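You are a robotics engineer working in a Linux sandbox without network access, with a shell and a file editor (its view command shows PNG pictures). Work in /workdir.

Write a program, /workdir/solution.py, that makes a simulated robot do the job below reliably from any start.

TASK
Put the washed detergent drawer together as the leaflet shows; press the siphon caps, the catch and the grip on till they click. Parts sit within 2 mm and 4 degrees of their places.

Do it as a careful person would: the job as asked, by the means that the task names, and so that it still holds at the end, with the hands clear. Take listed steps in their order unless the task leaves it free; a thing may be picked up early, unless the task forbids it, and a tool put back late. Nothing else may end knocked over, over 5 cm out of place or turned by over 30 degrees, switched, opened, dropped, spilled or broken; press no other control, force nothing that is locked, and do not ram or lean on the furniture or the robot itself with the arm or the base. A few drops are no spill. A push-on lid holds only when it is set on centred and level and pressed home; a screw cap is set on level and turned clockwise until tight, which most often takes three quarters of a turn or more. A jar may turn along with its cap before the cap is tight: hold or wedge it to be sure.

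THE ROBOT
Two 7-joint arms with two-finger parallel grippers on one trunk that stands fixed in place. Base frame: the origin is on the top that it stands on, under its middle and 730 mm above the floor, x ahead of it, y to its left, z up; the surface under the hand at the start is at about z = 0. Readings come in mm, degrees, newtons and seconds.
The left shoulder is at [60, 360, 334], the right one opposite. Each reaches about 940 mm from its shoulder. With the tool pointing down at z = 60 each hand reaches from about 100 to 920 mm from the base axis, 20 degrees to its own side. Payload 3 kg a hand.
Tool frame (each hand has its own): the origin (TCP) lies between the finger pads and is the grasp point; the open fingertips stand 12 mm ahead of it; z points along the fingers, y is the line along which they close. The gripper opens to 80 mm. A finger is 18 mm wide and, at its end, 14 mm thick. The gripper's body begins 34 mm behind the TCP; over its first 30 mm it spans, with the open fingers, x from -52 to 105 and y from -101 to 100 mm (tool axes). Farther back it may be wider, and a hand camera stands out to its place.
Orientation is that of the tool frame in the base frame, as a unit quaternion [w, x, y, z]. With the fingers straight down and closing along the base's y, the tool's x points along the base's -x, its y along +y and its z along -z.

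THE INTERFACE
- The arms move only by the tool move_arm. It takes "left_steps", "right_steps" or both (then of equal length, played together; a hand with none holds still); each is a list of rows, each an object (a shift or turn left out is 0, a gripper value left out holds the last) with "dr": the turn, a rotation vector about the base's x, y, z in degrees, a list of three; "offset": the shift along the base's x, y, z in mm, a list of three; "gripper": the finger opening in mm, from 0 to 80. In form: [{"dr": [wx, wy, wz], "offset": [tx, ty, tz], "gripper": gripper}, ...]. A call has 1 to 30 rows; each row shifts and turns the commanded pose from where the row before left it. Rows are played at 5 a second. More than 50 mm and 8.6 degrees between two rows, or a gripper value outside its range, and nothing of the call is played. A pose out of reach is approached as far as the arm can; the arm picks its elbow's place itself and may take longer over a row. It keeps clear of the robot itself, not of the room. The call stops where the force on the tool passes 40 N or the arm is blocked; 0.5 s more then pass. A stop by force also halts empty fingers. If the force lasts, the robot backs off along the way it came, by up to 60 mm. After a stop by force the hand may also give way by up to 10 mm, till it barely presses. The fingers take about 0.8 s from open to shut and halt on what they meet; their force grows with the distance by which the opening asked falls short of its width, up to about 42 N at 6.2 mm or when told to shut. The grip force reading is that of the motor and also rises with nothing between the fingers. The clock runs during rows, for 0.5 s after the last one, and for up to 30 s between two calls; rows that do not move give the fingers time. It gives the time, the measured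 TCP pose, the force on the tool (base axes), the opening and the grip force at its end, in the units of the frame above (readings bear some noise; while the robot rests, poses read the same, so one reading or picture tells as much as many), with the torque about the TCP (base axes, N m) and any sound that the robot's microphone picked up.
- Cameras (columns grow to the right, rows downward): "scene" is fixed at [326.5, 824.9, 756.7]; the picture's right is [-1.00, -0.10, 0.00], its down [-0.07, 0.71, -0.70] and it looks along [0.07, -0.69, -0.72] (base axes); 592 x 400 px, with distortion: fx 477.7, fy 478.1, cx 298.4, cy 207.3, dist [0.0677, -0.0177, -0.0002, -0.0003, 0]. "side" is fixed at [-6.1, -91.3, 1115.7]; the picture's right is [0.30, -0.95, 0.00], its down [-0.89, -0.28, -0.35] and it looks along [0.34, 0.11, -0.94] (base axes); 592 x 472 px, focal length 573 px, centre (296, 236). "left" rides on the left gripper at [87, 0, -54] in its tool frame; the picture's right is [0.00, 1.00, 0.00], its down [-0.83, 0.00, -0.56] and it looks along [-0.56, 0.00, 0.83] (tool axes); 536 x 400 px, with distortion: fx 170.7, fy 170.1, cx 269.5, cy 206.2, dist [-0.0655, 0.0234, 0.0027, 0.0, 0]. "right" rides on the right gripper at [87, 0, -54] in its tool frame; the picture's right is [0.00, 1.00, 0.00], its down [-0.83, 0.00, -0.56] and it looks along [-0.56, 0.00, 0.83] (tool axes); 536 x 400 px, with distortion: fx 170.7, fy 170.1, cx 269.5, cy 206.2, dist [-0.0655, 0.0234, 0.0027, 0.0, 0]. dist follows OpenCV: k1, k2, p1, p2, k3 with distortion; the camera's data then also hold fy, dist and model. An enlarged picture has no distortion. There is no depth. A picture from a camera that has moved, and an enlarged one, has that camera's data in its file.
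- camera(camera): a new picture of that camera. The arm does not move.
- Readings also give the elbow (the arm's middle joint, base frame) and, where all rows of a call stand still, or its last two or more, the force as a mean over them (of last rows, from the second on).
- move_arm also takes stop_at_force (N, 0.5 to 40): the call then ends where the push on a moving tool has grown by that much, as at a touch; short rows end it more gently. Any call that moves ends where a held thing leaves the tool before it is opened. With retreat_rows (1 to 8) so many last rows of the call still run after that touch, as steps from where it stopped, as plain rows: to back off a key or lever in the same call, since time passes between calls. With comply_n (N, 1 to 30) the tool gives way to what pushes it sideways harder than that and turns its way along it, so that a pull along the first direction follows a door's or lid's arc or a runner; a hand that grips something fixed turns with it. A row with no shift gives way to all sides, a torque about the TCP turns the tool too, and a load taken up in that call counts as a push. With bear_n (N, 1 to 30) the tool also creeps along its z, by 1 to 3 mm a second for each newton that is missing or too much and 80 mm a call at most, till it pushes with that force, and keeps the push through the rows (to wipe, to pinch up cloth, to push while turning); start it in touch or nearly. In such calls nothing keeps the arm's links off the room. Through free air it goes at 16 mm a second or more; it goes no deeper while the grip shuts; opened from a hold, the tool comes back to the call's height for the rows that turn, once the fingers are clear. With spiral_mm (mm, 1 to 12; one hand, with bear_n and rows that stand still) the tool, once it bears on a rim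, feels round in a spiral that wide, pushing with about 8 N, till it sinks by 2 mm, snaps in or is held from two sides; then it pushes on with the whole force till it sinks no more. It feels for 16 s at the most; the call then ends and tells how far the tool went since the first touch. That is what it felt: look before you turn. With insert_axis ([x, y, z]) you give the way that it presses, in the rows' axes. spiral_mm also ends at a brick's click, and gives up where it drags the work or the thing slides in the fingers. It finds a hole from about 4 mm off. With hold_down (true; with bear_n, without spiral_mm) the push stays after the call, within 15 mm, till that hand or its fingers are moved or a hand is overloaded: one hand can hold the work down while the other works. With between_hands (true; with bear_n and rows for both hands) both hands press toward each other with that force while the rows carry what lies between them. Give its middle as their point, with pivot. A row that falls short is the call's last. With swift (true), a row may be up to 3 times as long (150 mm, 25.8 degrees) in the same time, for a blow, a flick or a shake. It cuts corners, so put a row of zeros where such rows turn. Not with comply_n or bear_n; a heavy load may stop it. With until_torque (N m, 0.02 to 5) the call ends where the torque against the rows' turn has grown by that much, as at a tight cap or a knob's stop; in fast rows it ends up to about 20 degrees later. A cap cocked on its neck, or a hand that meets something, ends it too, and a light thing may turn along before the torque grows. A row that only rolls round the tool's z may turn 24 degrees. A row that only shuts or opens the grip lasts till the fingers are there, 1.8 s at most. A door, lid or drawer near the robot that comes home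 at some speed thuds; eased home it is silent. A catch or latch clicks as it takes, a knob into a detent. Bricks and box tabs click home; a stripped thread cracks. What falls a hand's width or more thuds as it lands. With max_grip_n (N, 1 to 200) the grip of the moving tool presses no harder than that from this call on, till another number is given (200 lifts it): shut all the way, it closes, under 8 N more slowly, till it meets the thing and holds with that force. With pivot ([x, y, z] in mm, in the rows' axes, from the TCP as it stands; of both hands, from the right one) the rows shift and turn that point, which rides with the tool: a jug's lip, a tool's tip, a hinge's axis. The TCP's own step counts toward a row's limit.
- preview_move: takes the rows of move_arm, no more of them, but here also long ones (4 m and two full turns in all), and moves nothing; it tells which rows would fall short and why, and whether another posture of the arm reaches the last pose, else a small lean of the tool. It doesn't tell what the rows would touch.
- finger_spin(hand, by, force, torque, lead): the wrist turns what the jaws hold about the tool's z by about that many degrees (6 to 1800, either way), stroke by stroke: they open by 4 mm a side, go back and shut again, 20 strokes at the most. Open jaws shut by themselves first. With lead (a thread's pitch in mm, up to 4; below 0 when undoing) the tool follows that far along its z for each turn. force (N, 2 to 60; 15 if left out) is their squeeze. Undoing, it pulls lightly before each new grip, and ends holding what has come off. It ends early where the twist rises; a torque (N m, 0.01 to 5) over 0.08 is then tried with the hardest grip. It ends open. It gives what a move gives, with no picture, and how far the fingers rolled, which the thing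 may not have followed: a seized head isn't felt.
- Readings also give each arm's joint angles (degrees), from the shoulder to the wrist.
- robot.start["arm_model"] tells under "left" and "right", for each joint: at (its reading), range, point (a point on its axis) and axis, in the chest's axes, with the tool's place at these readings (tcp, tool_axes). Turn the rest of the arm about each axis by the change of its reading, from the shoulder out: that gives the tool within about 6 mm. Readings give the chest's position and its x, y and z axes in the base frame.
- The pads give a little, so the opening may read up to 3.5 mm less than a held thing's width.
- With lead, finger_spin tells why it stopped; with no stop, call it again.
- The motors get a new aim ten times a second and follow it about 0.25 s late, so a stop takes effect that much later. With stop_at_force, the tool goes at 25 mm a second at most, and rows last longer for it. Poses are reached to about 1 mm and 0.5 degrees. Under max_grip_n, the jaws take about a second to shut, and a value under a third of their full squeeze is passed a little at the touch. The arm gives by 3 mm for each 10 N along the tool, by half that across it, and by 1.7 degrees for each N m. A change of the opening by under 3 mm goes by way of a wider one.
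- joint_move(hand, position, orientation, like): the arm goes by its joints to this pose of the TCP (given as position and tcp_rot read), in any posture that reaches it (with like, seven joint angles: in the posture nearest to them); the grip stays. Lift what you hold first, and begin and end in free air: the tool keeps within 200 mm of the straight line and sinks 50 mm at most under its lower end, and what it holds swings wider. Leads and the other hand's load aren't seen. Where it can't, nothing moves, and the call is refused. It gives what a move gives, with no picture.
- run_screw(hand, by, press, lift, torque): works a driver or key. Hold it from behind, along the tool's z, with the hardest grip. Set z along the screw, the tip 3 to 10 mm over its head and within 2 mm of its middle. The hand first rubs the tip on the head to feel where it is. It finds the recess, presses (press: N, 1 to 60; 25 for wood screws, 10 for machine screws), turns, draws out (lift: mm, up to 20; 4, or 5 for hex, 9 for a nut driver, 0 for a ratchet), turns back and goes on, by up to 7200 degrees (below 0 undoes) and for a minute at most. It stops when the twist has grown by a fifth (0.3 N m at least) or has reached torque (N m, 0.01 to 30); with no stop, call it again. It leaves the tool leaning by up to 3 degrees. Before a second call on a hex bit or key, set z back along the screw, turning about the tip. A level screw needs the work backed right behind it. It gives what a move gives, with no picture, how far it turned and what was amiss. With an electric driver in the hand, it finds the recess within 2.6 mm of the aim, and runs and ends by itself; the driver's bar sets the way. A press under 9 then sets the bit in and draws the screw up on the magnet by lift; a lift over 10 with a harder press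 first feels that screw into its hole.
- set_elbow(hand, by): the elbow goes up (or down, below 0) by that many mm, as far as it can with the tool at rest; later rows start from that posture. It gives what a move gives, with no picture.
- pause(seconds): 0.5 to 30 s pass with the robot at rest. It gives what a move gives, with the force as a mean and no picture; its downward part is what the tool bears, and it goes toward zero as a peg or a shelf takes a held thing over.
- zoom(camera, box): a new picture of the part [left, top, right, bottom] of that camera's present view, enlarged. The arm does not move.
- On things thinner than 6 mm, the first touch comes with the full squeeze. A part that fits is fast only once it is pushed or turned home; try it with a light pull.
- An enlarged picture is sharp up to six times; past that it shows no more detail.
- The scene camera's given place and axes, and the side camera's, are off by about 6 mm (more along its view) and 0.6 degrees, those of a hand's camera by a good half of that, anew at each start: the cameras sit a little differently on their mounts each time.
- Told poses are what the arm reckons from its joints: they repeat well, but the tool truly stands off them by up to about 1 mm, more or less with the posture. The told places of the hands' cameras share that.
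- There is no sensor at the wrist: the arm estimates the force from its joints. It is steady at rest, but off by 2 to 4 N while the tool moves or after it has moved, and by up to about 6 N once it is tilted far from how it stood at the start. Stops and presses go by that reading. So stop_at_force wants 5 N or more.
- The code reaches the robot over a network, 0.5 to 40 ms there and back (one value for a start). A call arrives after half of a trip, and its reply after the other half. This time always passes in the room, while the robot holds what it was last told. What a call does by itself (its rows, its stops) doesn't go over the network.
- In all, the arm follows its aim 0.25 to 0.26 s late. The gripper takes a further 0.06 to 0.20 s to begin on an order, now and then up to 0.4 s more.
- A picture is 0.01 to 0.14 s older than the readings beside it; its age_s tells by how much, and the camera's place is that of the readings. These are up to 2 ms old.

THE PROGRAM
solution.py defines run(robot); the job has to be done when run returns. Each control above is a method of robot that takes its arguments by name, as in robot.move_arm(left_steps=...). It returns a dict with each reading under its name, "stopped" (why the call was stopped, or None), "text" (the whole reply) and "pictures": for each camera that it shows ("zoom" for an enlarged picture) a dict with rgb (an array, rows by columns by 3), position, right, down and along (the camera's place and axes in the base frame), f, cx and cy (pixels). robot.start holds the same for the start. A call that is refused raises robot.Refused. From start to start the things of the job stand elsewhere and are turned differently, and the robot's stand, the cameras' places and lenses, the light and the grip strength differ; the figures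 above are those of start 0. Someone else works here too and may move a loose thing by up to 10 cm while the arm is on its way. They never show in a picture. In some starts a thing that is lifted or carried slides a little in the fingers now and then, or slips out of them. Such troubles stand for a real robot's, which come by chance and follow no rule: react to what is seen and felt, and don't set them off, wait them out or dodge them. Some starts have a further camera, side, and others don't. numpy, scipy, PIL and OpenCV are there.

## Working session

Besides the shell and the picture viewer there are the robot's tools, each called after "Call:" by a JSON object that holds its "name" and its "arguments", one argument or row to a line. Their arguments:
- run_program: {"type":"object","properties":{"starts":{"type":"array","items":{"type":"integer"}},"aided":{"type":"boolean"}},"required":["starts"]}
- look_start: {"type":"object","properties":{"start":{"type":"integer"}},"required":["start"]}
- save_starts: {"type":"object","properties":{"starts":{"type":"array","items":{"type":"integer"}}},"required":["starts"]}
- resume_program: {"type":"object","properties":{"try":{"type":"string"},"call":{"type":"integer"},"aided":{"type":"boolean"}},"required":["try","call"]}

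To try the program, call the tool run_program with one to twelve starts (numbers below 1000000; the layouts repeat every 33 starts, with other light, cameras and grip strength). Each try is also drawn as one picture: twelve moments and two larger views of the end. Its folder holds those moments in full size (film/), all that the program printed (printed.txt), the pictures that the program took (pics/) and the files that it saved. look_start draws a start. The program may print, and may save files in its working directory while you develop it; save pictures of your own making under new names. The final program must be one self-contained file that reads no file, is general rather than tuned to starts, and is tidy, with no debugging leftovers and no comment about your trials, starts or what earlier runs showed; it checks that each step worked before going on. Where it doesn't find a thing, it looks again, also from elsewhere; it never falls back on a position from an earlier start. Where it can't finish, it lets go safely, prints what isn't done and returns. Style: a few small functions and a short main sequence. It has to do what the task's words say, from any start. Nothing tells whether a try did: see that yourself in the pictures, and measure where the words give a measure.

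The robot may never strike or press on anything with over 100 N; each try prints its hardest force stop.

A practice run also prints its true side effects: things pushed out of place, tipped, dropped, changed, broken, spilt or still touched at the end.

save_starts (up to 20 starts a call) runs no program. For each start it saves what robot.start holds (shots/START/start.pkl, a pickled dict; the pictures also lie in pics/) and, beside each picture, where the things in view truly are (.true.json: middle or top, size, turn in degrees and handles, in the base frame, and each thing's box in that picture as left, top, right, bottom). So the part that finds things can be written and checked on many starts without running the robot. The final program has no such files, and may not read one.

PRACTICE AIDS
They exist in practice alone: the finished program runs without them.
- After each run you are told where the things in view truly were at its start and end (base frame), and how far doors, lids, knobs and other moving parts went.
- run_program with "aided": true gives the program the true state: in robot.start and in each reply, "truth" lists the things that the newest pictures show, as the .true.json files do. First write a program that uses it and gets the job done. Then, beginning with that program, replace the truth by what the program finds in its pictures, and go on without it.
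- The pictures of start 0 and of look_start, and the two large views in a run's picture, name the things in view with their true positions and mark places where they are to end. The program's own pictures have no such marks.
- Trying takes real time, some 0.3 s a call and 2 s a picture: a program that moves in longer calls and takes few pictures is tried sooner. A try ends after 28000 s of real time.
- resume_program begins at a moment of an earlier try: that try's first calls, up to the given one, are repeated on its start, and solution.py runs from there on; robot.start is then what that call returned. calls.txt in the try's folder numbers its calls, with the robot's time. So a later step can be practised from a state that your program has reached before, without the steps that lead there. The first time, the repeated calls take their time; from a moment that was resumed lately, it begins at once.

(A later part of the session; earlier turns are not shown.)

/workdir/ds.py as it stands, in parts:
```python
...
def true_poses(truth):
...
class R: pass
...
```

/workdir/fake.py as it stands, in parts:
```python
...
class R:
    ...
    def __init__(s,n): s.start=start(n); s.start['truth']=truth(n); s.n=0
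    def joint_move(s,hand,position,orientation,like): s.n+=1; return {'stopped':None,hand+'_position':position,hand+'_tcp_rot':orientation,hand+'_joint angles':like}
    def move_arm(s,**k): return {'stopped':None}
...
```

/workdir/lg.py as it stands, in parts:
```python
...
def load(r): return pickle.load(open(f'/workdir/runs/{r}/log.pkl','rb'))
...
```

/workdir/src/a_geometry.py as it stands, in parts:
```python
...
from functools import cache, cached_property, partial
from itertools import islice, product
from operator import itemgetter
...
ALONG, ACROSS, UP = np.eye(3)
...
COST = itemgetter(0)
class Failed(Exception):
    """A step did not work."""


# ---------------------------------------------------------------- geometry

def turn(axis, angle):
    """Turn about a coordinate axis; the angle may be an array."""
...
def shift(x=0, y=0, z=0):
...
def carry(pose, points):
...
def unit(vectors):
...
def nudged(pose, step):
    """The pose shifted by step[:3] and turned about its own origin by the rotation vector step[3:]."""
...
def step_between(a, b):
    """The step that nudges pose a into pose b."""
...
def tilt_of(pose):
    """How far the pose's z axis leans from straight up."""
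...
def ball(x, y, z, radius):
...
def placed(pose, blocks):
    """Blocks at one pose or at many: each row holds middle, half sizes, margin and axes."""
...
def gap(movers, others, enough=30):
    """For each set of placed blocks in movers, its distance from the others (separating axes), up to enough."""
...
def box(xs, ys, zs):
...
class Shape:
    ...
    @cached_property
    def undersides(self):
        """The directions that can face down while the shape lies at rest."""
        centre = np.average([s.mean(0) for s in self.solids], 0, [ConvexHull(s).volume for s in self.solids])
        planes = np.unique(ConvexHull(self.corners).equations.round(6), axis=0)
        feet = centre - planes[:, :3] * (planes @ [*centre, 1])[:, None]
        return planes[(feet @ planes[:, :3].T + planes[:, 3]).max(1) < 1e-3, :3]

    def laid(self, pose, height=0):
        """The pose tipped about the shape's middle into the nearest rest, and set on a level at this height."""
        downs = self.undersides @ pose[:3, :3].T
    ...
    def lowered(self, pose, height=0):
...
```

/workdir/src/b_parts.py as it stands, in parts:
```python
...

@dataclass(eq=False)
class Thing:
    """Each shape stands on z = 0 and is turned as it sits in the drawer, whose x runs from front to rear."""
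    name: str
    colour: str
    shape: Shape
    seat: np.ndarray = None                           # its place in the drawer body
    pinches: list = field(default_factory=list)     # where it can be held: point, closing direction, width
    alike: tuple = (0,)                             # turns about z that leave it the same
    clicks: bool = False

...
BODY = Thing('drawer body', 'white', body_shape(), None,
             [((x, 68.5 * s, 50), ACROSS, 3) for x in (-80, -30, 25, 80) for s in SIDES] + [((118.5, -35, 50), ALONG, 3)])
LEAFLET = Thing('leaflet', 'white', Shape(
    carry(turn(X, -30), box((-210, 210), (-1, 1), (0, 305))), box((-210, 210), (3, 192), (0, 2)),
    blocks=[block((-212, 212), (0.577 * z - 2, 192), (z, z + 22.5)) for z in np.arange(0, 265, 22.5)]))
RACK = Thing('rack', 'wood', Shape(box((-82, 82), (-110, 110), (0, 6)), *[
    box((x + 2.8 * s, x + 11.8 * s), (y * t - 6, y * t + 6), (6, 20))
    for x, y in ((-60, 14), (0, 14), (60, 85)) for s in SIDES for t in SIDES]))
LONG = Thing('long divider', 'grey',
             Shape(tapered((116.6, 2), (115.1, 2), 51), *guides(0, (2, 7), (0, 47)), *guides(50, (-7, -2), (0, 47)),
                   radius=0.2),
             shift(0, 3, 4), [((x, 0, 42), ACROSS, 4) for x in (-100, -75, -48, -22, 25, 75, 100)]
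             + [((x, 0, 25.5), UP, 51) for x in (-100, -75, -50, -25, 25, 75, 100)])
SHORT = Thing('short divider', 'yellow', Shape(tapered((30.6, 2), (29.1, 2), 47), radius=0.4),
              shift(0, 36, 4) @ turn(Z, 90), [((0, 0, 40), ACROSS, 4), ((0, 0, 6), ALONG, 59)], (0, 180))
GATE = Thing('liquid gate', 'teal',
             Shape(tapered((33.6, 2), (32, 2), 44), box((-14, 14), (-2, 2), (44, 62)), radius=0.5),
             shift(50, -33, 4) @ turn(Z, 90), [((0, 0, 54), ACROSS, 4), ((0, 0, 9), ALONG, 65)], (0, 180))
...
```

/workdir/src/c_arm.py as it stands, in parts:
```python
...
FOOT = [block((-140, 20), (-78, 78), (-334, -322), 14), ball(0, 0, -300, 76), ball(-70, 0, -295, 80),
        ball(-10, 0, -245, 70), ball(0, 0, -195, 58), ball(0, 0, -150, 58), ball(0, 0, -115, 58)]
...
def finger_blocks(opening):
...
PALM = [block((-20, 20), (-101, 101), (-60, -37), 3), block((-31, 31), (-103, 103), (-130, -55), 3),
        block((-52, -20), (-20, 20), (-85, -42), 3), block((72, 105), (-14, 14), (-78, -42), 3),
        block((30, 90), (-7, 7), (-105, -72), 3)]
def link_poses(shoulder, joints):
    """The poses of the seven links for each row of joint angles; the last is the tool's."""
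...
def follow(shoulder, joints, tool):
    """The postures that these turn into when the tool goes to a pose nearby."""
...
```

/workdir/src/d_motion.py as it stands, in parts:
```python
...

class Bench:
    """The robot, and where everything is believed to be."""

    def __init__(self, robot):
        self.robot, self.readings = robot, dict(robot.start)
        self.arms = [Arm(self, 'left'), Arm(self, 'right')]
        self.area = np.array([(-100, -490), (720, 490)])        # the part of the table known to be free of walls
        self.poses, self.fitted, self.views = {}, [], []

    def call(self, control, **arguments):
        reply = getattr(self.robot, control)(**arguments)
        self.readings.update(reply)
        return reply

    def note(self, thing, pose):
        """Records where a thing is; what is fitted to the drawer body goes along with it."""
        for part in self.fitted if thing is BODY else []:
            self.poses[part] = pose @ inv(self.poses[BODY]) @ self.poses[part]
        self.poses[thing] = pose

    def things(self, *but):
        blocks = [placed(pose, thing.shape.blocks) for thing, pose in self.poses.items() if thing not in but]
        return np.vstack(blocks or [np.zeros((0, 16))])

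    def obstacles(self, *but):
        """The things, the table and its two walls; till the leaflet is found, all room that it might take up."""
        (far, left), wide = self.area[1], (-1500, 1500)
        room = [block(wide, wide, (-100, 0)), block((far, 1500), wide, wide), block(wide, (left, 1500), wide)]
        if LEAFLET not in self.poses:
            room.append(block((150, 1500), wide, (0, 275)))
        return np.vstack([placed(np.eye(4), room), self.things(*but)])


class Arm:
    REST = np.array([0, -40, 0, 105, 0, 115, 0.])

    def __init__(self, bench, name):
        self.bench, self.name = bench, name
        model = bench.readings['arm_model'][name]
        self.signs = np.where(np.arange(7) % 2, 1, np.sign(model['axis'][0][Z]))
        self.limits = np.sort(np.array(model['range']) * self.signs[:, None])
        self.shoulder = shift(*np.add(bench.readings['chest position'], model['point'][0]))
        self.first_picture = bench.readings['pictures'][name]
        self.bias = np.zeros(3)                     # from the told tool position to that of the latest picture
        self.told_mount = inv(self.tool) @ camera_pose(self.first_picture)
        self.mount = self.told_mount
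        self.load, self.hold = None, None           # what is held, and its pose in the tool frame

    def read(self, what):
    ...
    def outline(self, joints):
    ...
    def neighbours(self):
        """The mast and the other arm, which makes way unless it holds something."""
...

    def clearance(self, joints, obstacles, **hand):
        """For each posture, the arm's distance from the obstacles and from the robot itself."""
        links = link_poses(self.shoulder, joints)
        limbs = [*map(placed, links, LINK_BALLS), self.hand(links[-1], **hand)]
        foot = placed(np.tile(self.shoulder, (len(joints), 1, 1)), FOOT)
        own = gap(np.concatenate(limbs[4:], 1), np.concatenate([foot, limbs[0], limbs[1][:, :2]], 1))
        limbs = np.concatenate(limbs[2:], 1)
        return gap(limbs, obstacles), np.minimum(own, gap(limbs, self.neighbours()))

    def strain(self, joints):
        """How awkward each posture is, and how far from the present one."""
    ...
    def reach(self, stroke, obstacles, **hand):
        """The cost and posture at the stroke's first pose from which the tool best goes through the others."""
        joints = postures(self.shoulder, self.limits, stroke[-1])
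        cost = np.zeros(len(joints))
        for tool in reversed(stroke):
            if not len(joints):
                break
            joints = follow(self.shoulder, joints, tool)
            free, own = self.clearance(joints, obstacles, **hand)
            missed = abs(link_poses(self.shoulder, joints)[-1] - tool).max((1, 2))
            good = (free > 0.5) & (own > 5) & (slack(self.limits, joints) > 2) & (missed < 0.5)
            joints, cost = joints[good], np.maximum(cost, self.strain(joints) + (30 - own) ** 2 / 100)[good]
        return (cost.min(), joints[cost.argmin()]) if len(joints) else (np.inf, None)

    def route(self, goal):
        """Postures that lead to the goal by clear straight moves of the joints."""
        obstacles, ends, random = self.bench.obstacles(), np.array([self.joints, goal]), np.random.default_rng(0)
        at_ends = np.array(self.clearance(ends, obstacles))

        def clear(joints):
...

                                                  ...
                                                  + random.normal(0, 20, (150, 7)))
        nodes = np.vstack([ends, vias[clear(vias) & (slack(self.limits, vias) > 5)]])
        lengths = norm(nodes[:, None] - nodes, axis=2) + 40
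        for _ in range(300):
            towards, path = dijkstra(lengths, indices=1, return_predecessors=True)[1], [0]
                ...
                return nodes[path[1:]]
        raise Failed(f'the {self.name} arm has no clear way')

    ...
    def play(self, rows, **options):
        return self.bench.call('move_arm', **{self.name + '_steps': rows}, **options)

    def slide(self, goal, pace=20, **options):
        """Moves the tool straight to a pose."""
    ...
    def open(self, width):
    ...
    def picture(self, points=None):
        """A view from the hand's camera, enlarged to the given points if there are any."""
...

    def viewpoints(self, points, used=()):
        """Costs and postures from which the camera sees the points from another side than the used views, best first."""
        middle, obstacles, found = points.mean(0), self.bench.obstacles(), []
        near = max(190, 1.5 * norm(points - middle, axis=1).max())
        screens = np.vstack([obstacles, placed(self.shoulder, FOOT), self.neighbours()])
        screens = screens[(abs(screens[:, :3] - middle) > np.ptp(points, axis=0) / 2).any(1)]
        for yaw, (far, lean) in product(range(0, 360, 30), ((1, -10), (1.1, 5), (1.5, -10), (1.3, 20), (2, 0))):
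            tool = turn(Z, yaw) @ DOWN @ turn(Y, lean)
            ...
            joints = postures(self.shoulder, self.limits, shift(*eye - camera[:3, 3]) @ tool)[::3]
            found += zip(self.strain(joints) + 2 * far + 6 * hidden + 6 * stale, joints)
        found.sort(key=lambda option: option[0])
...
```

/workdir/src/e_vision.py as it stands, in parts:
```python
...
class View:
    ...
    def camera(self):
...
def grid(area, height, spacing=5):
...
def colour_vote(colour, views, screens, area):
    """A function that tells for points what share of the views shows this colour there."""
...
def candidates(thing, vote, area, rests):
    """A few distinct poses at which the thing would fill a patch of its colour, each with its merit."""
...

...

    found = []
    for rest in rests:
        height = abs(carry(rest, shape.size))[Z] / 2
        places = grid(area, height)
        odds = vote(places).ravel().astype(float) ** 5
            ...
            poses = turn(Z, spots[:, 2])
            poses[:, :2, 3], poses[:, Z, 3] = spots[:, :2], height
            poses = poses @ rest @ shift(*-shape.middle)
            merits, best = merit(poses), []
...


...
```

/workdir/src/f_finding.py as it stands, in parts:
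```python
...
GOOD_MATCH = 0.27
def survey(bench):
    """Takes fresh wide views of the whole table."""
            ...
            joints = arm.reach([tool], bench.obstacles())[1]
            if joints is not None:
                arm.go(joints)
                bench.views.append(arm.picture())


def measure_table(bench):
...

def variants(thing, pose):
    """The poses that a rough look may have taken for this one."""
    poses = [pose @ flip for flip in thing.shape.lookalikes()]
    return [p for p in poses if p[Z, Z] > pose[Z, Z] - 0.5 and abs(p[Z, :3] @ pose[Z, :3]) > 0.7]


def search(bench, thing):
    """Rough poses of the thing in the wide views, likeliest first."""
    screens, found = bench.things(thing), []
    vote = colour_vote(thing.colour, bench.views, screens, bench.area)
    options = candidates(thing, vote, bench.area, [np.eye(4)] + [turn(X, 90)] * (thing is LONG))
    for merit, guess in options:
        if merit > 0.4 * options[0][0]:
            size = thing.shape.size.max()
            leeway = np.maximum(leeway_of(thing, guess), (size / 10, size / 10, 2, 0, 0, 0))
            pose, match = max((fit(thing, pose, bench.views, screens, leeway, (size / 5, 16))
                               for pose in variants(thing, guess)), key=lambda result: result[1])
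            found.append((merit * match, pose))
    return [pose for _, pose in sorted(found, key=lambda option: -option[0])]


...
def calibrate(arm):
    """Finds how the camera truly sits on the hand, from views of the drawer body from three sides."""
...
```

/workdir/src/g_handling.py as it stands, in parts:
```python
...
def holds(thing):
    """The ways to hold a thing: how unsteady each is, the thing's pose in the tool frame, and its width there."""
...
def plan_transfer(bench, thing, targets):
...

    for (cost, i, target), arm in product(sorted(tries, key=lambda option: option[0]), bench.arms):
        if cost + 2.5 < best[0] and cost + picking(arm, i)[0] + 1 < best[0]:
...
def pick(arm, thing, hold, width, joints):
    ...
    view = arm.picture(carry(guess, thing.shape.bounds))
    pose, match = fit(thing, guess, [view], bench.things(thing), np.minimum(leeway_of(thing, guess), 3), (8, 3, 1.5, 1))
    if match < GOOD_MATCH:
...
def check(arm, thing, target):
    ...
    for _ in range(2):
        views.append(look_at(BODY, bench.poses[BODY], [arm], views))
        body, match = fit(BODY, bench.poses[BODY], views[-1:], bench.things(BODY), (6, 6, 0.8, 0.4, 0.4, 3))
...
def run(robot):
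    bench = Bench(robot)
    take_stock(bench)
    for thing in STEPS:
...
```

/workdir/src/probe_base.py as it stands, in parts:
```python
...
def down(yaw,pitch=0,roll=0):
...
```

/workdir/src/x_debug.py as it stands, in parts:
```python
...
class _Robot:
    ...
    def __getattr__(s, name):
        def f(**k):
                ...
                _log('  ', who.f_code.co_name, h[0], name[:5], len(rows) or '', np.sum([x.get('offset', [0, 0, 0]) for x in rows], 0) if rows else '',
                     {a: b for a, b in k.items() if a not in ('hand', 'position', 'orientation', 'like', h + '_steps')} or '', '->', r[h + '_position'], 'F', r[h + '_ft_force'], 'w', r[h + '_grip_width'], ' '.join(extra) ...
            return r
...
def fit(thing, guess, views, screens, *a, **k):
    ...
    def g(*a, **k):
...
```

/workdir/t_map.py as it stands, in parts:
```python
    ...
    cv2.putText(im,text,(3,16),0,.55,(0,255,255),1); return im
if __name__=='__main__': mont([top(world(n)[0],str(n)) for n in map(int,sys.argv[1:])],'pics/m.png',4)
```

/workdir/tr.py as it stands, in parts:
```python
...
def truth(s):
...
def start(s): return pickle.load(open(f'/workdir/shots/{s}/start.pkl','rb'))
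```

```bash
cd /workdir && cat > ed.py <<'E'
import re
def sub(f,a,b,n=1):
    f='/workdir/src/'+[x for x in __import__('os').listdir('/workdir/src') if x.startswith(f+'_')][0]
    s=open(f).read(); assert a in s,(f,a); open(f,'w').write(s.replace(a,b,n))
def redef(f,name,new):
    """replace a def (top level or method) by new text"""
    f='/workdir/src/'+[x for x in __import__('os').listdir('/workdir/src') if x.startswith(f+'_')][0]
    L=open(f).read().split('\n'); i=[k for k,l in enumerate(L) if re.match(r' {0,4}def %s\('%name,l)]; assert len(i)==1,(name,i); i=i[0]
    ind=len(L[i])-len(L[i].lstrip()); j=i+1
    while j<len(L) and (not L[j].strip() or len(L[j])-len(L[j].lstrip())>ind): j+=1
    while not L[j-1].strip(): j-=1
    if not new:
        while j<len(L)-1 and not L[j].strip(): j+=1
    L[i:j]=new.strip('\n').split('\n') if new else []; open(f,'w').write('\n'.join(L))
E
python3 - <<'E'
from ed import *
redef('a','undersides','''
    def undersides(self):
        """The directions that face down when the shape stands, and wherever it may come to rest after a fall."""
        centre = np.average([s.mean(0) for s in self.solids], 0, [ConvexHull(s).volume for s in self.solids])
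        faces = np.unique(ConvexHull(self.corners).equations.round(6), axis=0)[:, :3]
        others = unit(np.random.default_rng(0).normal(size=(4000, 3)))
        on_face, on_other = (((self.corners - centre) @ ways.T).max(0) for ways in (faces, others))
        return np.vstack([-UP, faces[on_face < np.where(faces @ others.T > 0.9, on_other, np.inf).min(1)]])
''')
# motion
sub('d','''        self.load, self.hold = None, None           # what is held, and its pose in the tool frame''','''        self.load = None                            # the grasp of what it holds''')
sub('d','''class Bench:''','''@dataclass(eq=False)
class Grasp:
    thing: Thing
    pose: np.ndarray        # of the thing in the tool frame
    width: float
    unsteadiness: float
    tries: int = 0          # at putting the thing in


class Bench:''')
sub('d','''    def things(self, *but):''','''    @contextmanager
    def supposing(self):
        """Lets the poses be changed for a while, to think a move through."""
        poses = dict(self.poses)
        try:
            yield
        finally:
            self.poses = poses

    def free_arms(self):
        return [arm for arm in self.arms if not arm.load]

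    def things(self, *but):''')
redef('d','hand','''
    def hand(self, tools, opening=None):
        """The blocks of the hand at these poses: empty with the given opening, or else as it is now."""
        blocks = [placed(tools, PALM + finger_blocks(self.opening if opening is None else opening))]
        if self.load and opening is None:
            blocks.append(placed(tools @ self.load.pose, self.load.thing.shape.blocks))
        return np.concatenate(blocks, -2)
''')
sub('d','obstacles, **hand):','obstacles, opening=None):',2)
sub('d','self.hand(links[-1], **hand)','self.hand(links[-1], opening)')
sub('d','self.clearance(joints, obstacles, **hand)','self.clearance(joints, obstacles, opening)')
sub('d','''        nodes = np.vstack([ends, vias[''','''        line = np.linspace(*ends, 7)
        tools = link_poses(self.shoulder, line)[-1]
        vias = np.vstack([vias, *[follow(self.shoulder, line, shift(z=rise) @ tools) for rise in (30, 60, 100)]])
        nodes = np.vstack([ends, vias[''')
sub('d','''        lengths = norm(nodes[:, None] - nodes, axis=2) + 40
''','''        heights = link_poses(self.shoulder, nodes)[-1][:, Z, 3] * bool(self.load)
        lengths = norm(nodes[:, None] - nodes, axis=2) + abs(heights[:, None] - heights) / 4 + 40
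''')
redef('d','go','''
    def call(self, control, **arguments):
        """Makes a move, and notices if the load is lost on the way."""
        reply = self.bench.call(control, **arguments)
        if self.load and reply['stopped']:
            self.bench.call('pause', seconds=0.5)
        if self.load and self.opening < 1:
            lost, self.load = self.load, None
            self.bench.note(lost.thing, lost.thing.shape.lowered(self.tool @ lost.pose))
            raise Failed(f'the {lost.thing.name} slipped out of the fingers')
        return reply

    def swing(self, joints, halvings=3):
        """Turns the joints straight to a posture, in shorter stages if need be."""
        tool = link_poses(self.shoulder, joints)[-1]
        try:
            reply = self.call('joint_move', hand=self.name, position=tool[:3, 3].tolist(),
                              orientation=np.roll(Rotation.from_matrix(tool[:3, :3]).as_quat(), 1).tolist(),
                              like=(joints * self.signs).tolist())
        except self.bench.robot.Refused:
            if halvings:
                for stage in ((self.joints + joints) / 2, joints):
                    self.swing(stage, halvings - 1)
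                return
            reply = self.slide(tool)
        if reply['stopped']:
            raise Blocked(f'the {self.name} arm was stopped on its way')

    def go(self, goal):
        """Moves through free air into a posture."""
        if abs(goal - self.joints).max() < 1:
            return
        if goal is not self.REST and not self.other.load:
            self.other.go(self.REST)
        for joints in self.route(goal):
            self.swing(joints)
''')
sub('d',"return self.bench.call('move_arm'","return self.call('move_arm'")
sub('a','''    """A step did not work."""
''','''    """A step did not work."""


class Blocked(Failed):
    """The arm met something where nothing was known to be."""
''')
sub('d','''    def viewpoints(self, points, used=()):
        """Costs and postures from which the camera sees the points from another side than the used views, best first."""
''','''    def viewpoints(self, points, used=()):
        """Costs and postures from which the camera sees a box aslant, and not as the used views do; best first."""
        axes = unit(points[[1, 2, 4]] - points[0])
''')
sub('d','''            found += zip(self.strain(joints) + 2 * far + 6 * hidden + 6 * stale, joints)''','''            edge_on = max(0, 0.35 - abs(axes @ camera[:3, Z]).min())
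            found += zip(self.strain(joints) + 2 * far + 6 * (hidden + stale + edge_on), joints)''')
sub('d','range(0, 360, 30), ((1, -10)','range(0, 360, 24), ((1, -10)')
# finding
sub('f','''            if joints is not None:
''','''            if joints is not None and not arm.load:
''')
redef('f','leeway_of','''
def share_over(bench, support, points):
    if support not in bench.poses:
        return 0
    return (abs(carry(inv(bench.poses[support]), points) - support.shape.middle) < support.shape.size / 2)[:, :2].all(1).mean()


def fit_at_rest(bench, thing, guess, views, reaches):
    """Fits a thing that lies on the table, on the rack or in the drawer body."""
    points = carry(guess, thing.shape.marks[:, 0])
    on_rack, in_body = (share_over(bench, support, points) * (thing in STEPS) for support in (RACK, BODY))
    laid, slip = thing.shape.laid(guess, 6 * on_rack), max(3, reaches[0] / 2)
    if tilt_of(laid) < 1 and on_rack in (0, 1) and in_body < 0.3 and guess[Z, 3] < 20:
        return fit(thing, laid, views, bench.things(thing), (slip, slip, slip / 5, 0.4, 0.4, 6), reaches)
    if in_body < 0.3 and tilt_of(guess @ inv(laid)) > 6:
        guess = laid
    return fit(thing, guess, views, bench.things(thing), (slip, slip, 3, 3, 3, 6), reaches)
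''')
redef('f','variants','''
def variants(thing, pose):
    """The poses that a rough look may have taken for this one."""
    undersides = thing.shape.undersides[:None if thing in STEPS else 1]
    poses = [pose @ flip for flip in thing.shape.lookalikes]
    return [p for p in poses if (undersides @ p[Z, :3]).min() < -0.8] or [pose]


def best_variant(bench, thing, pose, views, reaches):
    results = [fit_at_rest(bench, thing, variant, views, reaches) for variant in variants(thing, pose)]
    return max(results, key=lambda result: result[1] * credit(result[0]))


def credit(pose):
    return 1 if tilt_of(pose) < 20 else 0.85
''')
redef('f','search','''
def search(bench, thing, fallen):
    """Rough poses of the thing in the wide views, likeliest first."""
    rests, found = {}, []
    for pose in [np.eye(4), turn(X, 90), turn(Y, 90), turn(X, 150)][:None if fallen else 1]:
        rest = thing.shape.laid(pose)
        rests.setdefault(round(carry(rest, thing.shape.corners)[:, Z].max() / 8), rest)
    vote = colour_vote(thing.colour, bench.views, bench.things(thing, RACK), bench.area)
    options = candidates(thing, vote, bench.area, rests.values())
    for merit, guess in options[:5]:
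        if merit >= 0.4 * abs(options[0][0]):
            pose, match = best_variant(bench, thing, guess, bench.views, (max(16, thing.shape.size.max() / 5), 16))
            found.append((-merit * match, pose))
    return [pose for _, pose in sorted(found, key=COST)]
''')
sub('e','''        height = abs(carry(rest, shape.size))[Z] / 2
        places = grid(area, height)''','''        middle = carry(rest, shape.middle)
        places = grid(area, middle[Z])''')
sub('e','''spots[:, :2], height
            poses = poses @ rest @ shift(*-shape.middle)''','''spots[:, :2], middle[Z]
            poses = poses @ shift(*-middle) @ rest''')
sub('e','key=lambda option: -option[0])','key=COST, reverse=True)')
sub('d','key=lambda option: option[0])','key=COST)')
redef('f','look_at','''
def look_at(points, arms, used=(), wide=False):
    """A view of the corners of a box, from another side than the used views."""
    options = [(cost, joints, arm) for arm in arms for cost, joints in islice(arm.viewpoints(points, used), 0, 20, 5)]
    for _, joints, arm in sorted(options, key=COST):
        with suppress(NoWay):
            arm.go(joints)
            return arm.picture(None if wide else points)
    raise Failed('no camera gets a view')
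''')
sub('a','''class Blocked''','''class NoWay(Failed):
    """The arm has no clear way to where it should go."""


class Blocked''')
sub('d',"raise Failed(f'the {self.name} arm has no clear way')","raise NoWay(f'the {self.name} arm has no clear way')")
redef('f','inspect','''
def inspect(bench, thing, guess):
    """Looks closely where the thing is supposed to be, till it is clear how it lies. Tells whether it is there."""
    views, pose, reaches = [], guess, (max(16, thing.shape.size.max() / 6), 16, 6, 2.5, 1.5)
    while len(views) < 4:
        views.append(look_at(carry(pose, thing.shape.bounds), bench.free_arms(), views))
        options = variants(thing, best_variant(bench, thing, pose, views[-1:], reaches)[0])
        matches = np.array([[fit_at_rest(bench, thing, p, [view], (6, 2.5, 1.5))[1] for view in views] for p in options])
        totals = matches.sum(1) * [credit(p) for p in options]
        pose, best, rivals = options[totals.argmax()], matches[totals.argmax()], np.sort(totals)[:-1]
        if best[-1] > GOOD_MATCH and totals.max() - rivals.max(initial=GOOD_MATCH) > 0.12:
            break
        if best.max() < GOOD_MATCH:
            pose = guess
            if len(views) >= 2:
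                return False
    bench.note(thing, pose)
    return True
''')
sub('f','look_at(BODY, bench.poses[BODY], [arm], views)','look_at(carry(bench.poses[BODY], BODY.shape.bounds), [arm], views)')
redef('f','locate','''
def look_around(bench, pose):
    """Takes fresh wide views of the table around a pose."""
    bench.views = []
    while len(bench.views) < 4:
        region = box((-110, 110), (-110, 110), (0, 40)) + [*pose[:2, 3], 0]
        bench.views.append(look_at(region, bench.free_arms(), bench.views, wide=True))


def locate(bench, thing):
    """Finds the thing exactly: where it was last seen, or else around there, or else anywhere on the table."""
    if inspect(bench, thing, bench.poses[thing]):
        return
    for look in (partial(look_around, pose=bench.poses[thing]), survey):
        look(bench)
        if any(inspect(bench, thing, guess) for guess in search(bench, thing, thing in STEPS)[:4]):
            return
    raise Failed(f'the {thing.name} was not found')
''')
redef('f','take_stock','''
def spot(bench, things):
    """Notes roughly where these things are in the wide views."""
    for thing in things:
        for _ in range(3):
            if poses := search(bench, thing, thing is LONG):
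                bench.note(thing, poses[0])
                break
            survey(bench)
        else:
            raise Failed(f'the {thing.name} was not found')


def take_stock(bench):
    for arm in bench.arms:
        arm.slide(shift(-40, 0, 60) @ arm.tool, 40)
    survey(bench)
    measure_table(bench)
    spot(bench, (LEAFLET, BODY))
    for arm in reversed(bench.arms):
        calibrate(arm)
    spot(bench, (RACK, *reversed(STEPS[3:5]), *STEPS[1:3], *STEPS[5:], LONG))
''')
sub('d','''    def things(self, *but):
''','''    def things(self, *but):
        """The blocks of all things but these; what is fitted is left out along with the drawer body."""
        but += tuple(self.fitted) * (BODY in but)
''')
E
cat > src/g_planning.py <<'E'
# ---------------------------------------------------------------- planning the moves

PICK_SLACK, RELEASE_SLACK, HOVER = 16, 10, 60
NO_PLAN = (np.inf, None)


def cheapest(plans, enough):
    """The cheapest of the first few plans that can be carried out. A plan is a cost and what to do."""
    return min(islice((plan for plan in plans if plan[0] < np.inf), enough), key=COST, default=NO_PLAN)


@cache
def grasps(thing):
    """All the ways to hold a thing."""
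    found = {}
    for (point, closing, width), flip, lean, depth in product(thing.pinches, (0, 180), range(0, 360, 15), (0, -7)):
        tool, approach = shift(*point), ACROSS if closing @ UP else -UP
        tool[:3, :3] = np.column_stack([np.cross(closing, approach), closing, approach])
        tool = tool @ turn(Z, flip) @ turn(Y, lean) @ shift(z=depth)
        if gap(placed(tool[None], PALM + finger_blocks(width + 3)), placed(np.eye(4), thing.shape.blocks)) > 0.3:
            unsteadiness = norm((point - thing.shape.middle)[:2]) / 40 - depth / 7
            for pose in inv(turn(Z, thing.alike) @ tool):
                found.setdefault(tuple(pose.round(3).ravel()), Grasp(thing, pose, width, unsteadiness))
    return list(found.values())


def handy(bench, options, pose, slack_):
    """The grasps that leave the hand room with their thing at this pose, each with its awkwardness, best first."""
    if not options:
        return []
    tools = pose @ inv([grasp.pose for grasp in options])
    hands = np.array([placed(tool, PALM + finger_blocks(min(80, grasp.width + slack_))) for tool, grasp in zip(tools, options)])
    obstacles = bench.obstacles(options[0].thing)
    free = gap(hands, obstacles[1:], 12)
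    costs = (180 - tilt_of(tools)) / 10 + (12 - free) ** 2 / 40 + [grasp.unsteadiness for grasp in options]
    return [(costs[i], options[i]) for i in np.argsort(costs) if free[i] > 1 and gap(hands[i:i + 1], obstacles[:1]) > 1]


def lift_height(bench, thing, pose):
    """How far the thing has to rise from a pose to be clear of what is around it."""
    heights = np.arange(0, 90, 2)
    lifted = placed(np.array([shift(z=height) @ pose for height in heights]), thing.shape.blocks)
    return heights[gap(lifted, bench.obstacles(thing, LEAFLET)) < 6].max(initial=0) + 2


def reach_to_pick(arm, grasp, pose):
    tool = pose @ inv(grasp.pose)
    stroke = [tool @ shift(z=-HOVER), tool @ shift(z=-HOVER / 2), shift(z=30) @ tool, tool]
    return arm.reach(stroke, arm.bench.obstacles(grasp.thing), min(80, grasp.width + PICK_SLACK))


def reach_to_put(arm, grasp, pose):
    bench, thing = arm.bench, grasp.thing
    others = np.vstack([bench.obstacles(thing, BODY)[1:], arm.neighbours(), placed(arm.shoulder, FOOT)])
    if not (room := handy(bench, [grasp], pose, RELEASE_SLACK)) or gap(placed(pose[None], thing.shape.blocks), others) < 3:
        return NO_PLAN
    tool, height = pose @ inv(grasp.pose), lift_height(bench, thing, pose) + 25
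    cost, joints = arm.reach([shift(z=height) @ tool, shift(z=height / 2) @ tool, tool], bench.obstacles(thing),
                             min(80, grasp.width + RELEASE_SLACK))
    return cost + room[0][0], joints


def via_seat(arm, grasp):
    """Plans to put a held thing into its seat."""
    def plan(seat):
        cost, joints = reach_to_put(arm, grasp, arm.bench.poses[BODY] @ seat)
        return cost, partial(insert, arm, joints, seat)
    return cheapest(map(plan, grasp.thing.seat @ turn(Z, grasp.thing.alike)), 6) if grasp.tries < 3 else NO_PLAN


def seating_grasps(bench, thing):
    """The arms and grasps with which the thing can be put into its seat."""
    seat = bench.poses[BODY] @ thing.seat
    options = product(handy(bench, grasps(thing), seat, RELEASE_SLACK), bench.arms)
    return ((arm, grasp) for (_, grasp), arm in options if reach_to_put(arm, grasp, seat)[0] < np.inf)


def free_spots(bench, thing):
    """A few places on the table with much room around them, best first."""
    places, spots = grid([(200, -500), (650, 500)], 0, 25).reshape(-1, 3), []
    others = np.vstack([bench.obstacles(thing)[1:], *[arm.neighbours() for arm in bench.arms]])
    room = gap(placed(np.eye(4), [ball(*place, 0) for place in places])[:, None], others, 170)
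    for place in places[np.argsort(norm(places - (400, 0, 0), axis=1) / 5 - room)]:
        if len(spots) < 6 and all(norm(place - other) > 100 for other in spots):
            spots.append(place)
    return spots


def via_table(bench, thing, for_seat=True, tilt=20):
    """A planner to set a held thing down, as near upright as the hand allows, where it can be taken for its seat."""
    takers = list(islice(seating_grasps(bench, thing), 10))

    def convenient(pose):
        return not for_seat or any(handy(bench, [grasp], pose, PICK_SLACK + 10) and reach_to_pick(arm, grasp, pose)[0] < 6
                                   for arm, grasp in takers)

    poses = [shift(*place) @ turn(Z, yaw) for place in free_spots(bench, thing) for yaw in range(0, 360, 45)]
    roomy = gap(placed(np.array(poses), thing.shape.blocks), bench.obstacles(thing)[1:]) > 20
    poses = list(islice((pose for pose, fits in zip(poses, roomy) if fits and convenient(pose)), 16))

    def plans(arm, grasp):
        tips = [inv(grasp.pose) @ turn(Y, angle) @ grasp.pose for angle in sorted(range(-175, 180, 5), key=abs)]
        tips = (thing.shape.lowered(tip) for tip in tips if tilt_of(tip) < tilt)
        tip = next((tip for tip in tips if handy(bench, [grasp], poses[0] @ tip, RELEASE_SLACK)), None) if poses else None
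        for pose in poses if tip is not None else []:
            cost, joints = reach_to_put(arm, grasp, pose @ tip)
            yield cost + tilt_of(tip) / 2, partial(set_down, arm, joints, pose @ tip)
    return lambda arm, grasp: cheapest(plans(arm, grasp), 3)


def via_other_hand(bench, thing):
    """A planner to pass a held thing to the other hand, in a grasp that suits its seat."""
    takers = list(seating_grasps(bench, thing))
    places = [shift(*(place + (400, 0, 0)) / 2 + height * UP) for place in free_spots(bench, thing)[:2] for height in (180, 260)]
    spins = np.tile(np.eye(4), (3000, 1, 1))
    spins[:, :3, :3] = Rotation.random(len(spins), 0).as_matrix()
    wrist = [ball(0, 0, -132, 47), ball(0, 0, -187, 48)]

    def meetings(arm, given, taken):
        inward = unit(-arm.shoulder[:3, 3] * (0, 1, 1))
        poses = spins @ shift(*-thing.shape.middle)
        ease = (poses @ inv(given.pose))[:, :3, Z] @ inward + (poses @ inv(taken.pose))[:, :3, Z] @ (inward * (1, -1, 1))
        for place, pose in product(places, poses[np.argsort(-ease)[:20:4]]):
            tool, other = place @ pose @ inv(given.pose), place @ pose @ inv(taken.pose)
            cost, joints = arm.reach([tool, tool @ shift(z=-HOVER)], bench.obstacles(thing), given.width + RELEASE_SLACK)
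            if cost < np.inf and gap(placed(place @ pose[None], thing.shape.blocks), bench.obstacles(thing)) > 25:
                more, theirs = arm.other.reach([other @ shift(z=-HOVER), other],
                                               np.vstack([bench.obstacles(thing), arm.outline(joints)]), taken.width + PICK_SLACK)
                yield cost + more + taken.unsteadiness, partial(hand_over, arm, joints, taken, theirs)

    def plans(arm, given):
        hand = placed(inv(given.pose), wrist + PALM + finger_blocks(given.width + RELEASE_SLACK))
        for taker, taken in takers:
            if taker is not arm and gap(placed(inv(taken.pose)[None], wrist + PALM + finger_blocks(taken.width + PICK_SLACK)), hand) > 12:
                yield cheapest(meetings(arm, given, taken), 3)
    return lambda arm, grasp: cheapest(plans(arm, grasp), 2)


def planners(bench, thing):
    """The ways on for a thing once it is held, from the plainest to the last resort."""
    yield via_seat
    yield via_table(bench, thing)
    yield via_other_hand(bench, thing)
    yield via_table(bench, thing, tilt=120)


def plan_pick(bench, thing, onward):
    """Plans to pick a thing up so that one of the onward planners can go on with it."""
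    pose = bench.poses[thing]
    options = list(product(handy(bench, grasps(thing), pose, PICK_SLACK), bench.arms))
    reach = cache(lambda arm, grasp: reach_to_pick(arm, grasp, pose))
    for planner in onward if any(reach(arm, grasp)[0] < np.inf for (_, grasp), arm in options) else []:
        plans = ((cost + reach(arm, grasp)[0] + planner(arm, grasp)[0], partial(pick, arm, reach(arm, grasp)[1], grasp))
                 for (cost, grasp), arm in options if reach(arm, grasp)[0] < np.inf)
        if action := cheapest(plans, 24 if planner is via_seat else 6)[1]:
            return action


def plan_clearing(bench, thing):
    """Plans to pick up another part that stands in the way of this one."""
    for other in (part for part in STEPS if part is not thing and part not in bench.fitted):
        with bench.supposing():
            del bench.poses[other]
            helps = plan_pick(bench, thing, planners(bench, thing))
        if helps and (action := plan_pick(bench, other, [via_table(bench, other, for_seat=False)])):
            return action


def plan_drag(bench, suits):
    """Plans the least shift of the drawer body after which the test suits holds."""
    pose, middle = bench.poses[BODY], shift(*BODY.shape.middle)
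    others = np.vstack([bench.obstacles(BODY)[1:], *[arm.neighbours() for arm in bench.arms]])
    steps = {(*(turn(Z, way)[:2, X] * far).round(), 0, 0, 0, spin)
             for way, far, spin in product(range(0, 360, 30), (0, 20, 40), (0, -12, 12, -24, 24))}
    for step in sorted(steps, key=norm):
        path = np.array([nudged(pose @ middle, np.multiply(step, share)) @ inv(middle) for share in np.linspace(0, 1, 5)])
        room = gap(placed(path, BODY.shape.blocks), others, 6)
        with bench.supposing():
            bench.note(BODY, path[-1])
            if room.min() < room[0] or not suits():
                continue

        def plan(arm, grasp):
            first, last = path[[0, -1]] @ inv(grasp.pose)
            cost, joints = arm.reach([shift(z=HOVER) @ first, first, shift(z=HOVER) @ last, last], bench.obstacles(BODY), 20)
            return cost + grasp.unsteadiness, partial(drag_body, arm, joints, grasp, last @ inv(first))

        fitted = bench.things(*set(bench.poses) - {BODY, *bench.fitted})
        upright = [grasp for _, grasp in handy(bench, grasps(BODY), pose, PICK_SLACK) if tilt_of(grasp.pose) > 160
                   and gap(placed(pose @ inv(grasp.pose)[None], PALM + finger_blocks(20)), fitted) > 2]
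        if action := cheapest((plan(arm, grasp) for grasp in upright for arm in bench.arms), 12)[1]:
            return action


def can_seat(bench, thing):
    return any(seating_grasps(bench, thing))


E
git init -q 2>/dev/null; mv src/g_handling.py src/old_handling.py
cat > t_plan.py <<'E'
from ds import *
import ds,tr
def world(n):
    r=R(); r.start=tr.start(n); b=Bench(r); T=true_poses(tr.truth(n))
    if RACK not in T: T[RACK]=shift(348,525)
    for th in T:
        if th not in (LONG,SHORT,GATE): T[th]=th.shape.lowered(T[th])
    b.poses=dict(T); b.area=T[RACK][:2,3]+[(-408,-1015),(432,365)]
    for a in b.arms: setj(a,a.REST)
    return b,T
def setj(a,j):
    t=link_poses(a.shoulder,j)[-1]; a.bench.readings.update({a.name+'_joint angles':j*a.signs,a.name+'_position':t[:3,3],a.name+'_tcp_rot':np.roll(Rotation.from_matrix(t[:3,:3]).as_quat(),1)})
OUT=[]
def go(a,j):
    if not a.other.load: setj(a.other,a.REST)
    try: a.route(j)
    except Failed: OUT.append('NOROUTE')
    setj(a,j)
def pick(a,j,g):
    go(a,j); p=a.bench.poses.pop(g.thing); a.load=replace(g); a.bench.readings[a.name+'_grip_width']=g.width; OUT.append('%s%.0f'%(a.name[0],180-tilt_of(p@inv(g.pose))))
def drop(a,p): a.bench.poses[a.load.thing]=p; a.load=None; a.bench.readings[a.name+'_grip_width']=80
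def insert(a,j,seat): go(a,j); a.bench.fitted.append(a.load.thing); drop(a,a.bench.poses[BODY]@seat)
def set_down(a,j,p): go(a,j); OUT.append('down(%s %.0f,%.0f t%.0f)'%(a.load.thing.name[-5:],*p[:2,3],tilt_of(p))); drop(a,a.load.thing.shape.laid(p))
def hand_over(a,j,g,k): go(a,j); go(a.other,k); a.other.load=replace(g); OUT.append('over(%.0f,%.0f)'%(inv(a.load.pose)[0,3],inv(g.pose)[0,3])); a.load=None
def drag_body(a,j,g,d): go(a,j); p=a.bench.poses[BODY]; OUT.append('drag%s'%step_between(p,d@p)[[0,1,5]].round()); a.bench.note(BODY,d@p)
for f in (pick,insert,set_down,hand_over,drag_body): setattr(ds,f.__name__,f)
ds.locate=lambda *a:None
def simulate(b,steps):
    line=''
    for th in steps:
        OUT.clear()
        if th in b.poses:
            for k in range(10):
                if th in b.fitted: break
                try: ds.next_move(b,th)()
                except Failed as e: OUT.append('NONE'); break
        if th not in b.fitted: OUT.append('!'); b.poses[th]=b.poses[BODY]@th.seat; b.fitted.append(th); b.arms[0].load=b.arms[1].load=None
        line+=' | '+(th.name.split()[-1][:3]+' ' if len(OUT)>1 else '')+' '.join(OUT)
    return line
if __name__=='__main__':
  for n in map(int,sys.argv[1:]):
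    b,T=world(n); t=time.time(); print(n,simulate(b,STEPS),'%.0fs'%(time.time()-t),flush=True)
E
cat > src/h_handling.py <<'E'
# ---------------------------------------------------------------- handling the things

def next_move(bench, thing):
    """What to do next to get the thing into its seat."""
    for arm in bench.arms:
        if arm.load:
            onward = planners(bench, thing) if arm.load.thing is thing else []
            for planner in chain(onward, (via_table(bench, arm.load.thing, False, tilt) for tilt in (20, 181))):
                if action := planner(arm, arm.load)[1]:
                    return action
            raise Failed(f'there is no place for the {arm.load.thing.name}')
    if not can_seat(bench, thing):
        action = (plan_drag(bench, lambda: all(can_seat(bench, part) for part in STEPS[STEPS.index(thing):]))
                  or plan_drag(bench, lambda: can_seat(bench, thing)) or plan_clearing(bench, thing))
    else:
        locate(bench, thing)
        action = (plan_pick(bench, thing, planners(bench, thing)) or plan_clearing(bench, thing)
                  or plan_drag(bench, lambda: plan_pick(bench, thing, planners(bench, thing))))
    if not action:
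        raise Failed(f'no hand gets at the {thing.name} or its seat')
    return action


E
sed -i 's/from itertools import islice, product/from itertools import chain, islice, product/' src/a_geometry.py
timeout 500 python3 t_plan.py 0 1 4 19 2>&1 | tail -20
```

```text
0  | l0 | l0 | l0 | r0 | l0 | l0 | l0 | l0 | l0 50s
1  | r0 | l0 | r15 | r0 | r0 | l0 | cat r0 down(catch 250,-200 t0) r0 | r0 | r0 51s
4  | div NONE ! | r15 | l0 | cap r0 down(panel 550,-350 t0) r45 down(n cap 375,-450 t0) r0 | l0 | cov r0 NOROUTE | r0 | r0 | gri l0 down( grip 375,-200 t0) r0 136s
19  | div l0 over(75,-100) | r0 | r0 | cap drag[ 3.  1. 12.] r0 | r0 | r0 | r15 | r0 | l0 86s
```

```bash
cd /workdir && (python3 -m cProfile -s cumtime t_plan.py 0 | grep -E "^0|\((gap|reach|follow|postures|clearance|handy|route|placed|link_poses|grasps|lift_height|neighbours|obstacles)\)" ) ; cat > /tmp/t.py <<'E'
import sys; sys.path.insert(0,'/workdir')
from t_plan import *
b,T=world(4); p=T[LONG]; print(p)
H=handy(b,grasps(LONG),p,PICK_SLACK); print(len(H))
for c,g in H[:400:3]:
    print(round(c,1),inv(g.pose)[:3,3],(p@inv(g.pose))[:3,0],[round(reach_to_pick(a,g,p)[0],1) for a in b.arms])
E
python3 /tmp/t.py | head -30
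```

```text
0  | l0 | l0 | l0 | r0 | l0 | l0 | l0 | l0 | l0 47s
      660    0.125    0.000   35.057    0.053 d_motion.py:125(reach)
    14986   16.045    0.001   31.722    0.002 a_geometry.py:107(gap)
     2310    0.169    0.000   31.319    0.014 d_motion.py:111(clearance)
     2096    0.572    0.000    5.952    0.003 c_arm.py:66(follow)
       18    0.042    0.002    4.206    0.234 d_motion.py:139(route)
    16150    0.940    0.000    3.929    0.000 c_arm.py:32(link_poses)
     1048    0.064    0.000    3.092    0.003 g_planning.py:27(handy)
        9    0.156    0.017    2.844    0.316 g_planning.py:12(grasps)
     3340    0.029    0.000    1.909    0.001 d_motion.py:106(neighbours)
    97209    1.143    0.000    1.725    0.000 a_geometry.py:93(placed)
      660    0.299    0.000    0.768    0.001 c_arm.py:41(postures)
      326    0.034    0.000    0.739    0.002 g_planning.py:39(lift_height)
     3082    0.037    0.000    0.716    0.000 d_motion.py:50(obstacles)
[[ -0.03  -0.     1.   384.52]
 [  1.    -0.     0.03 456.11]
 [  0.     1.     0.     6.  ]
 [  0.     0.     0.     1.  ]]
0
```

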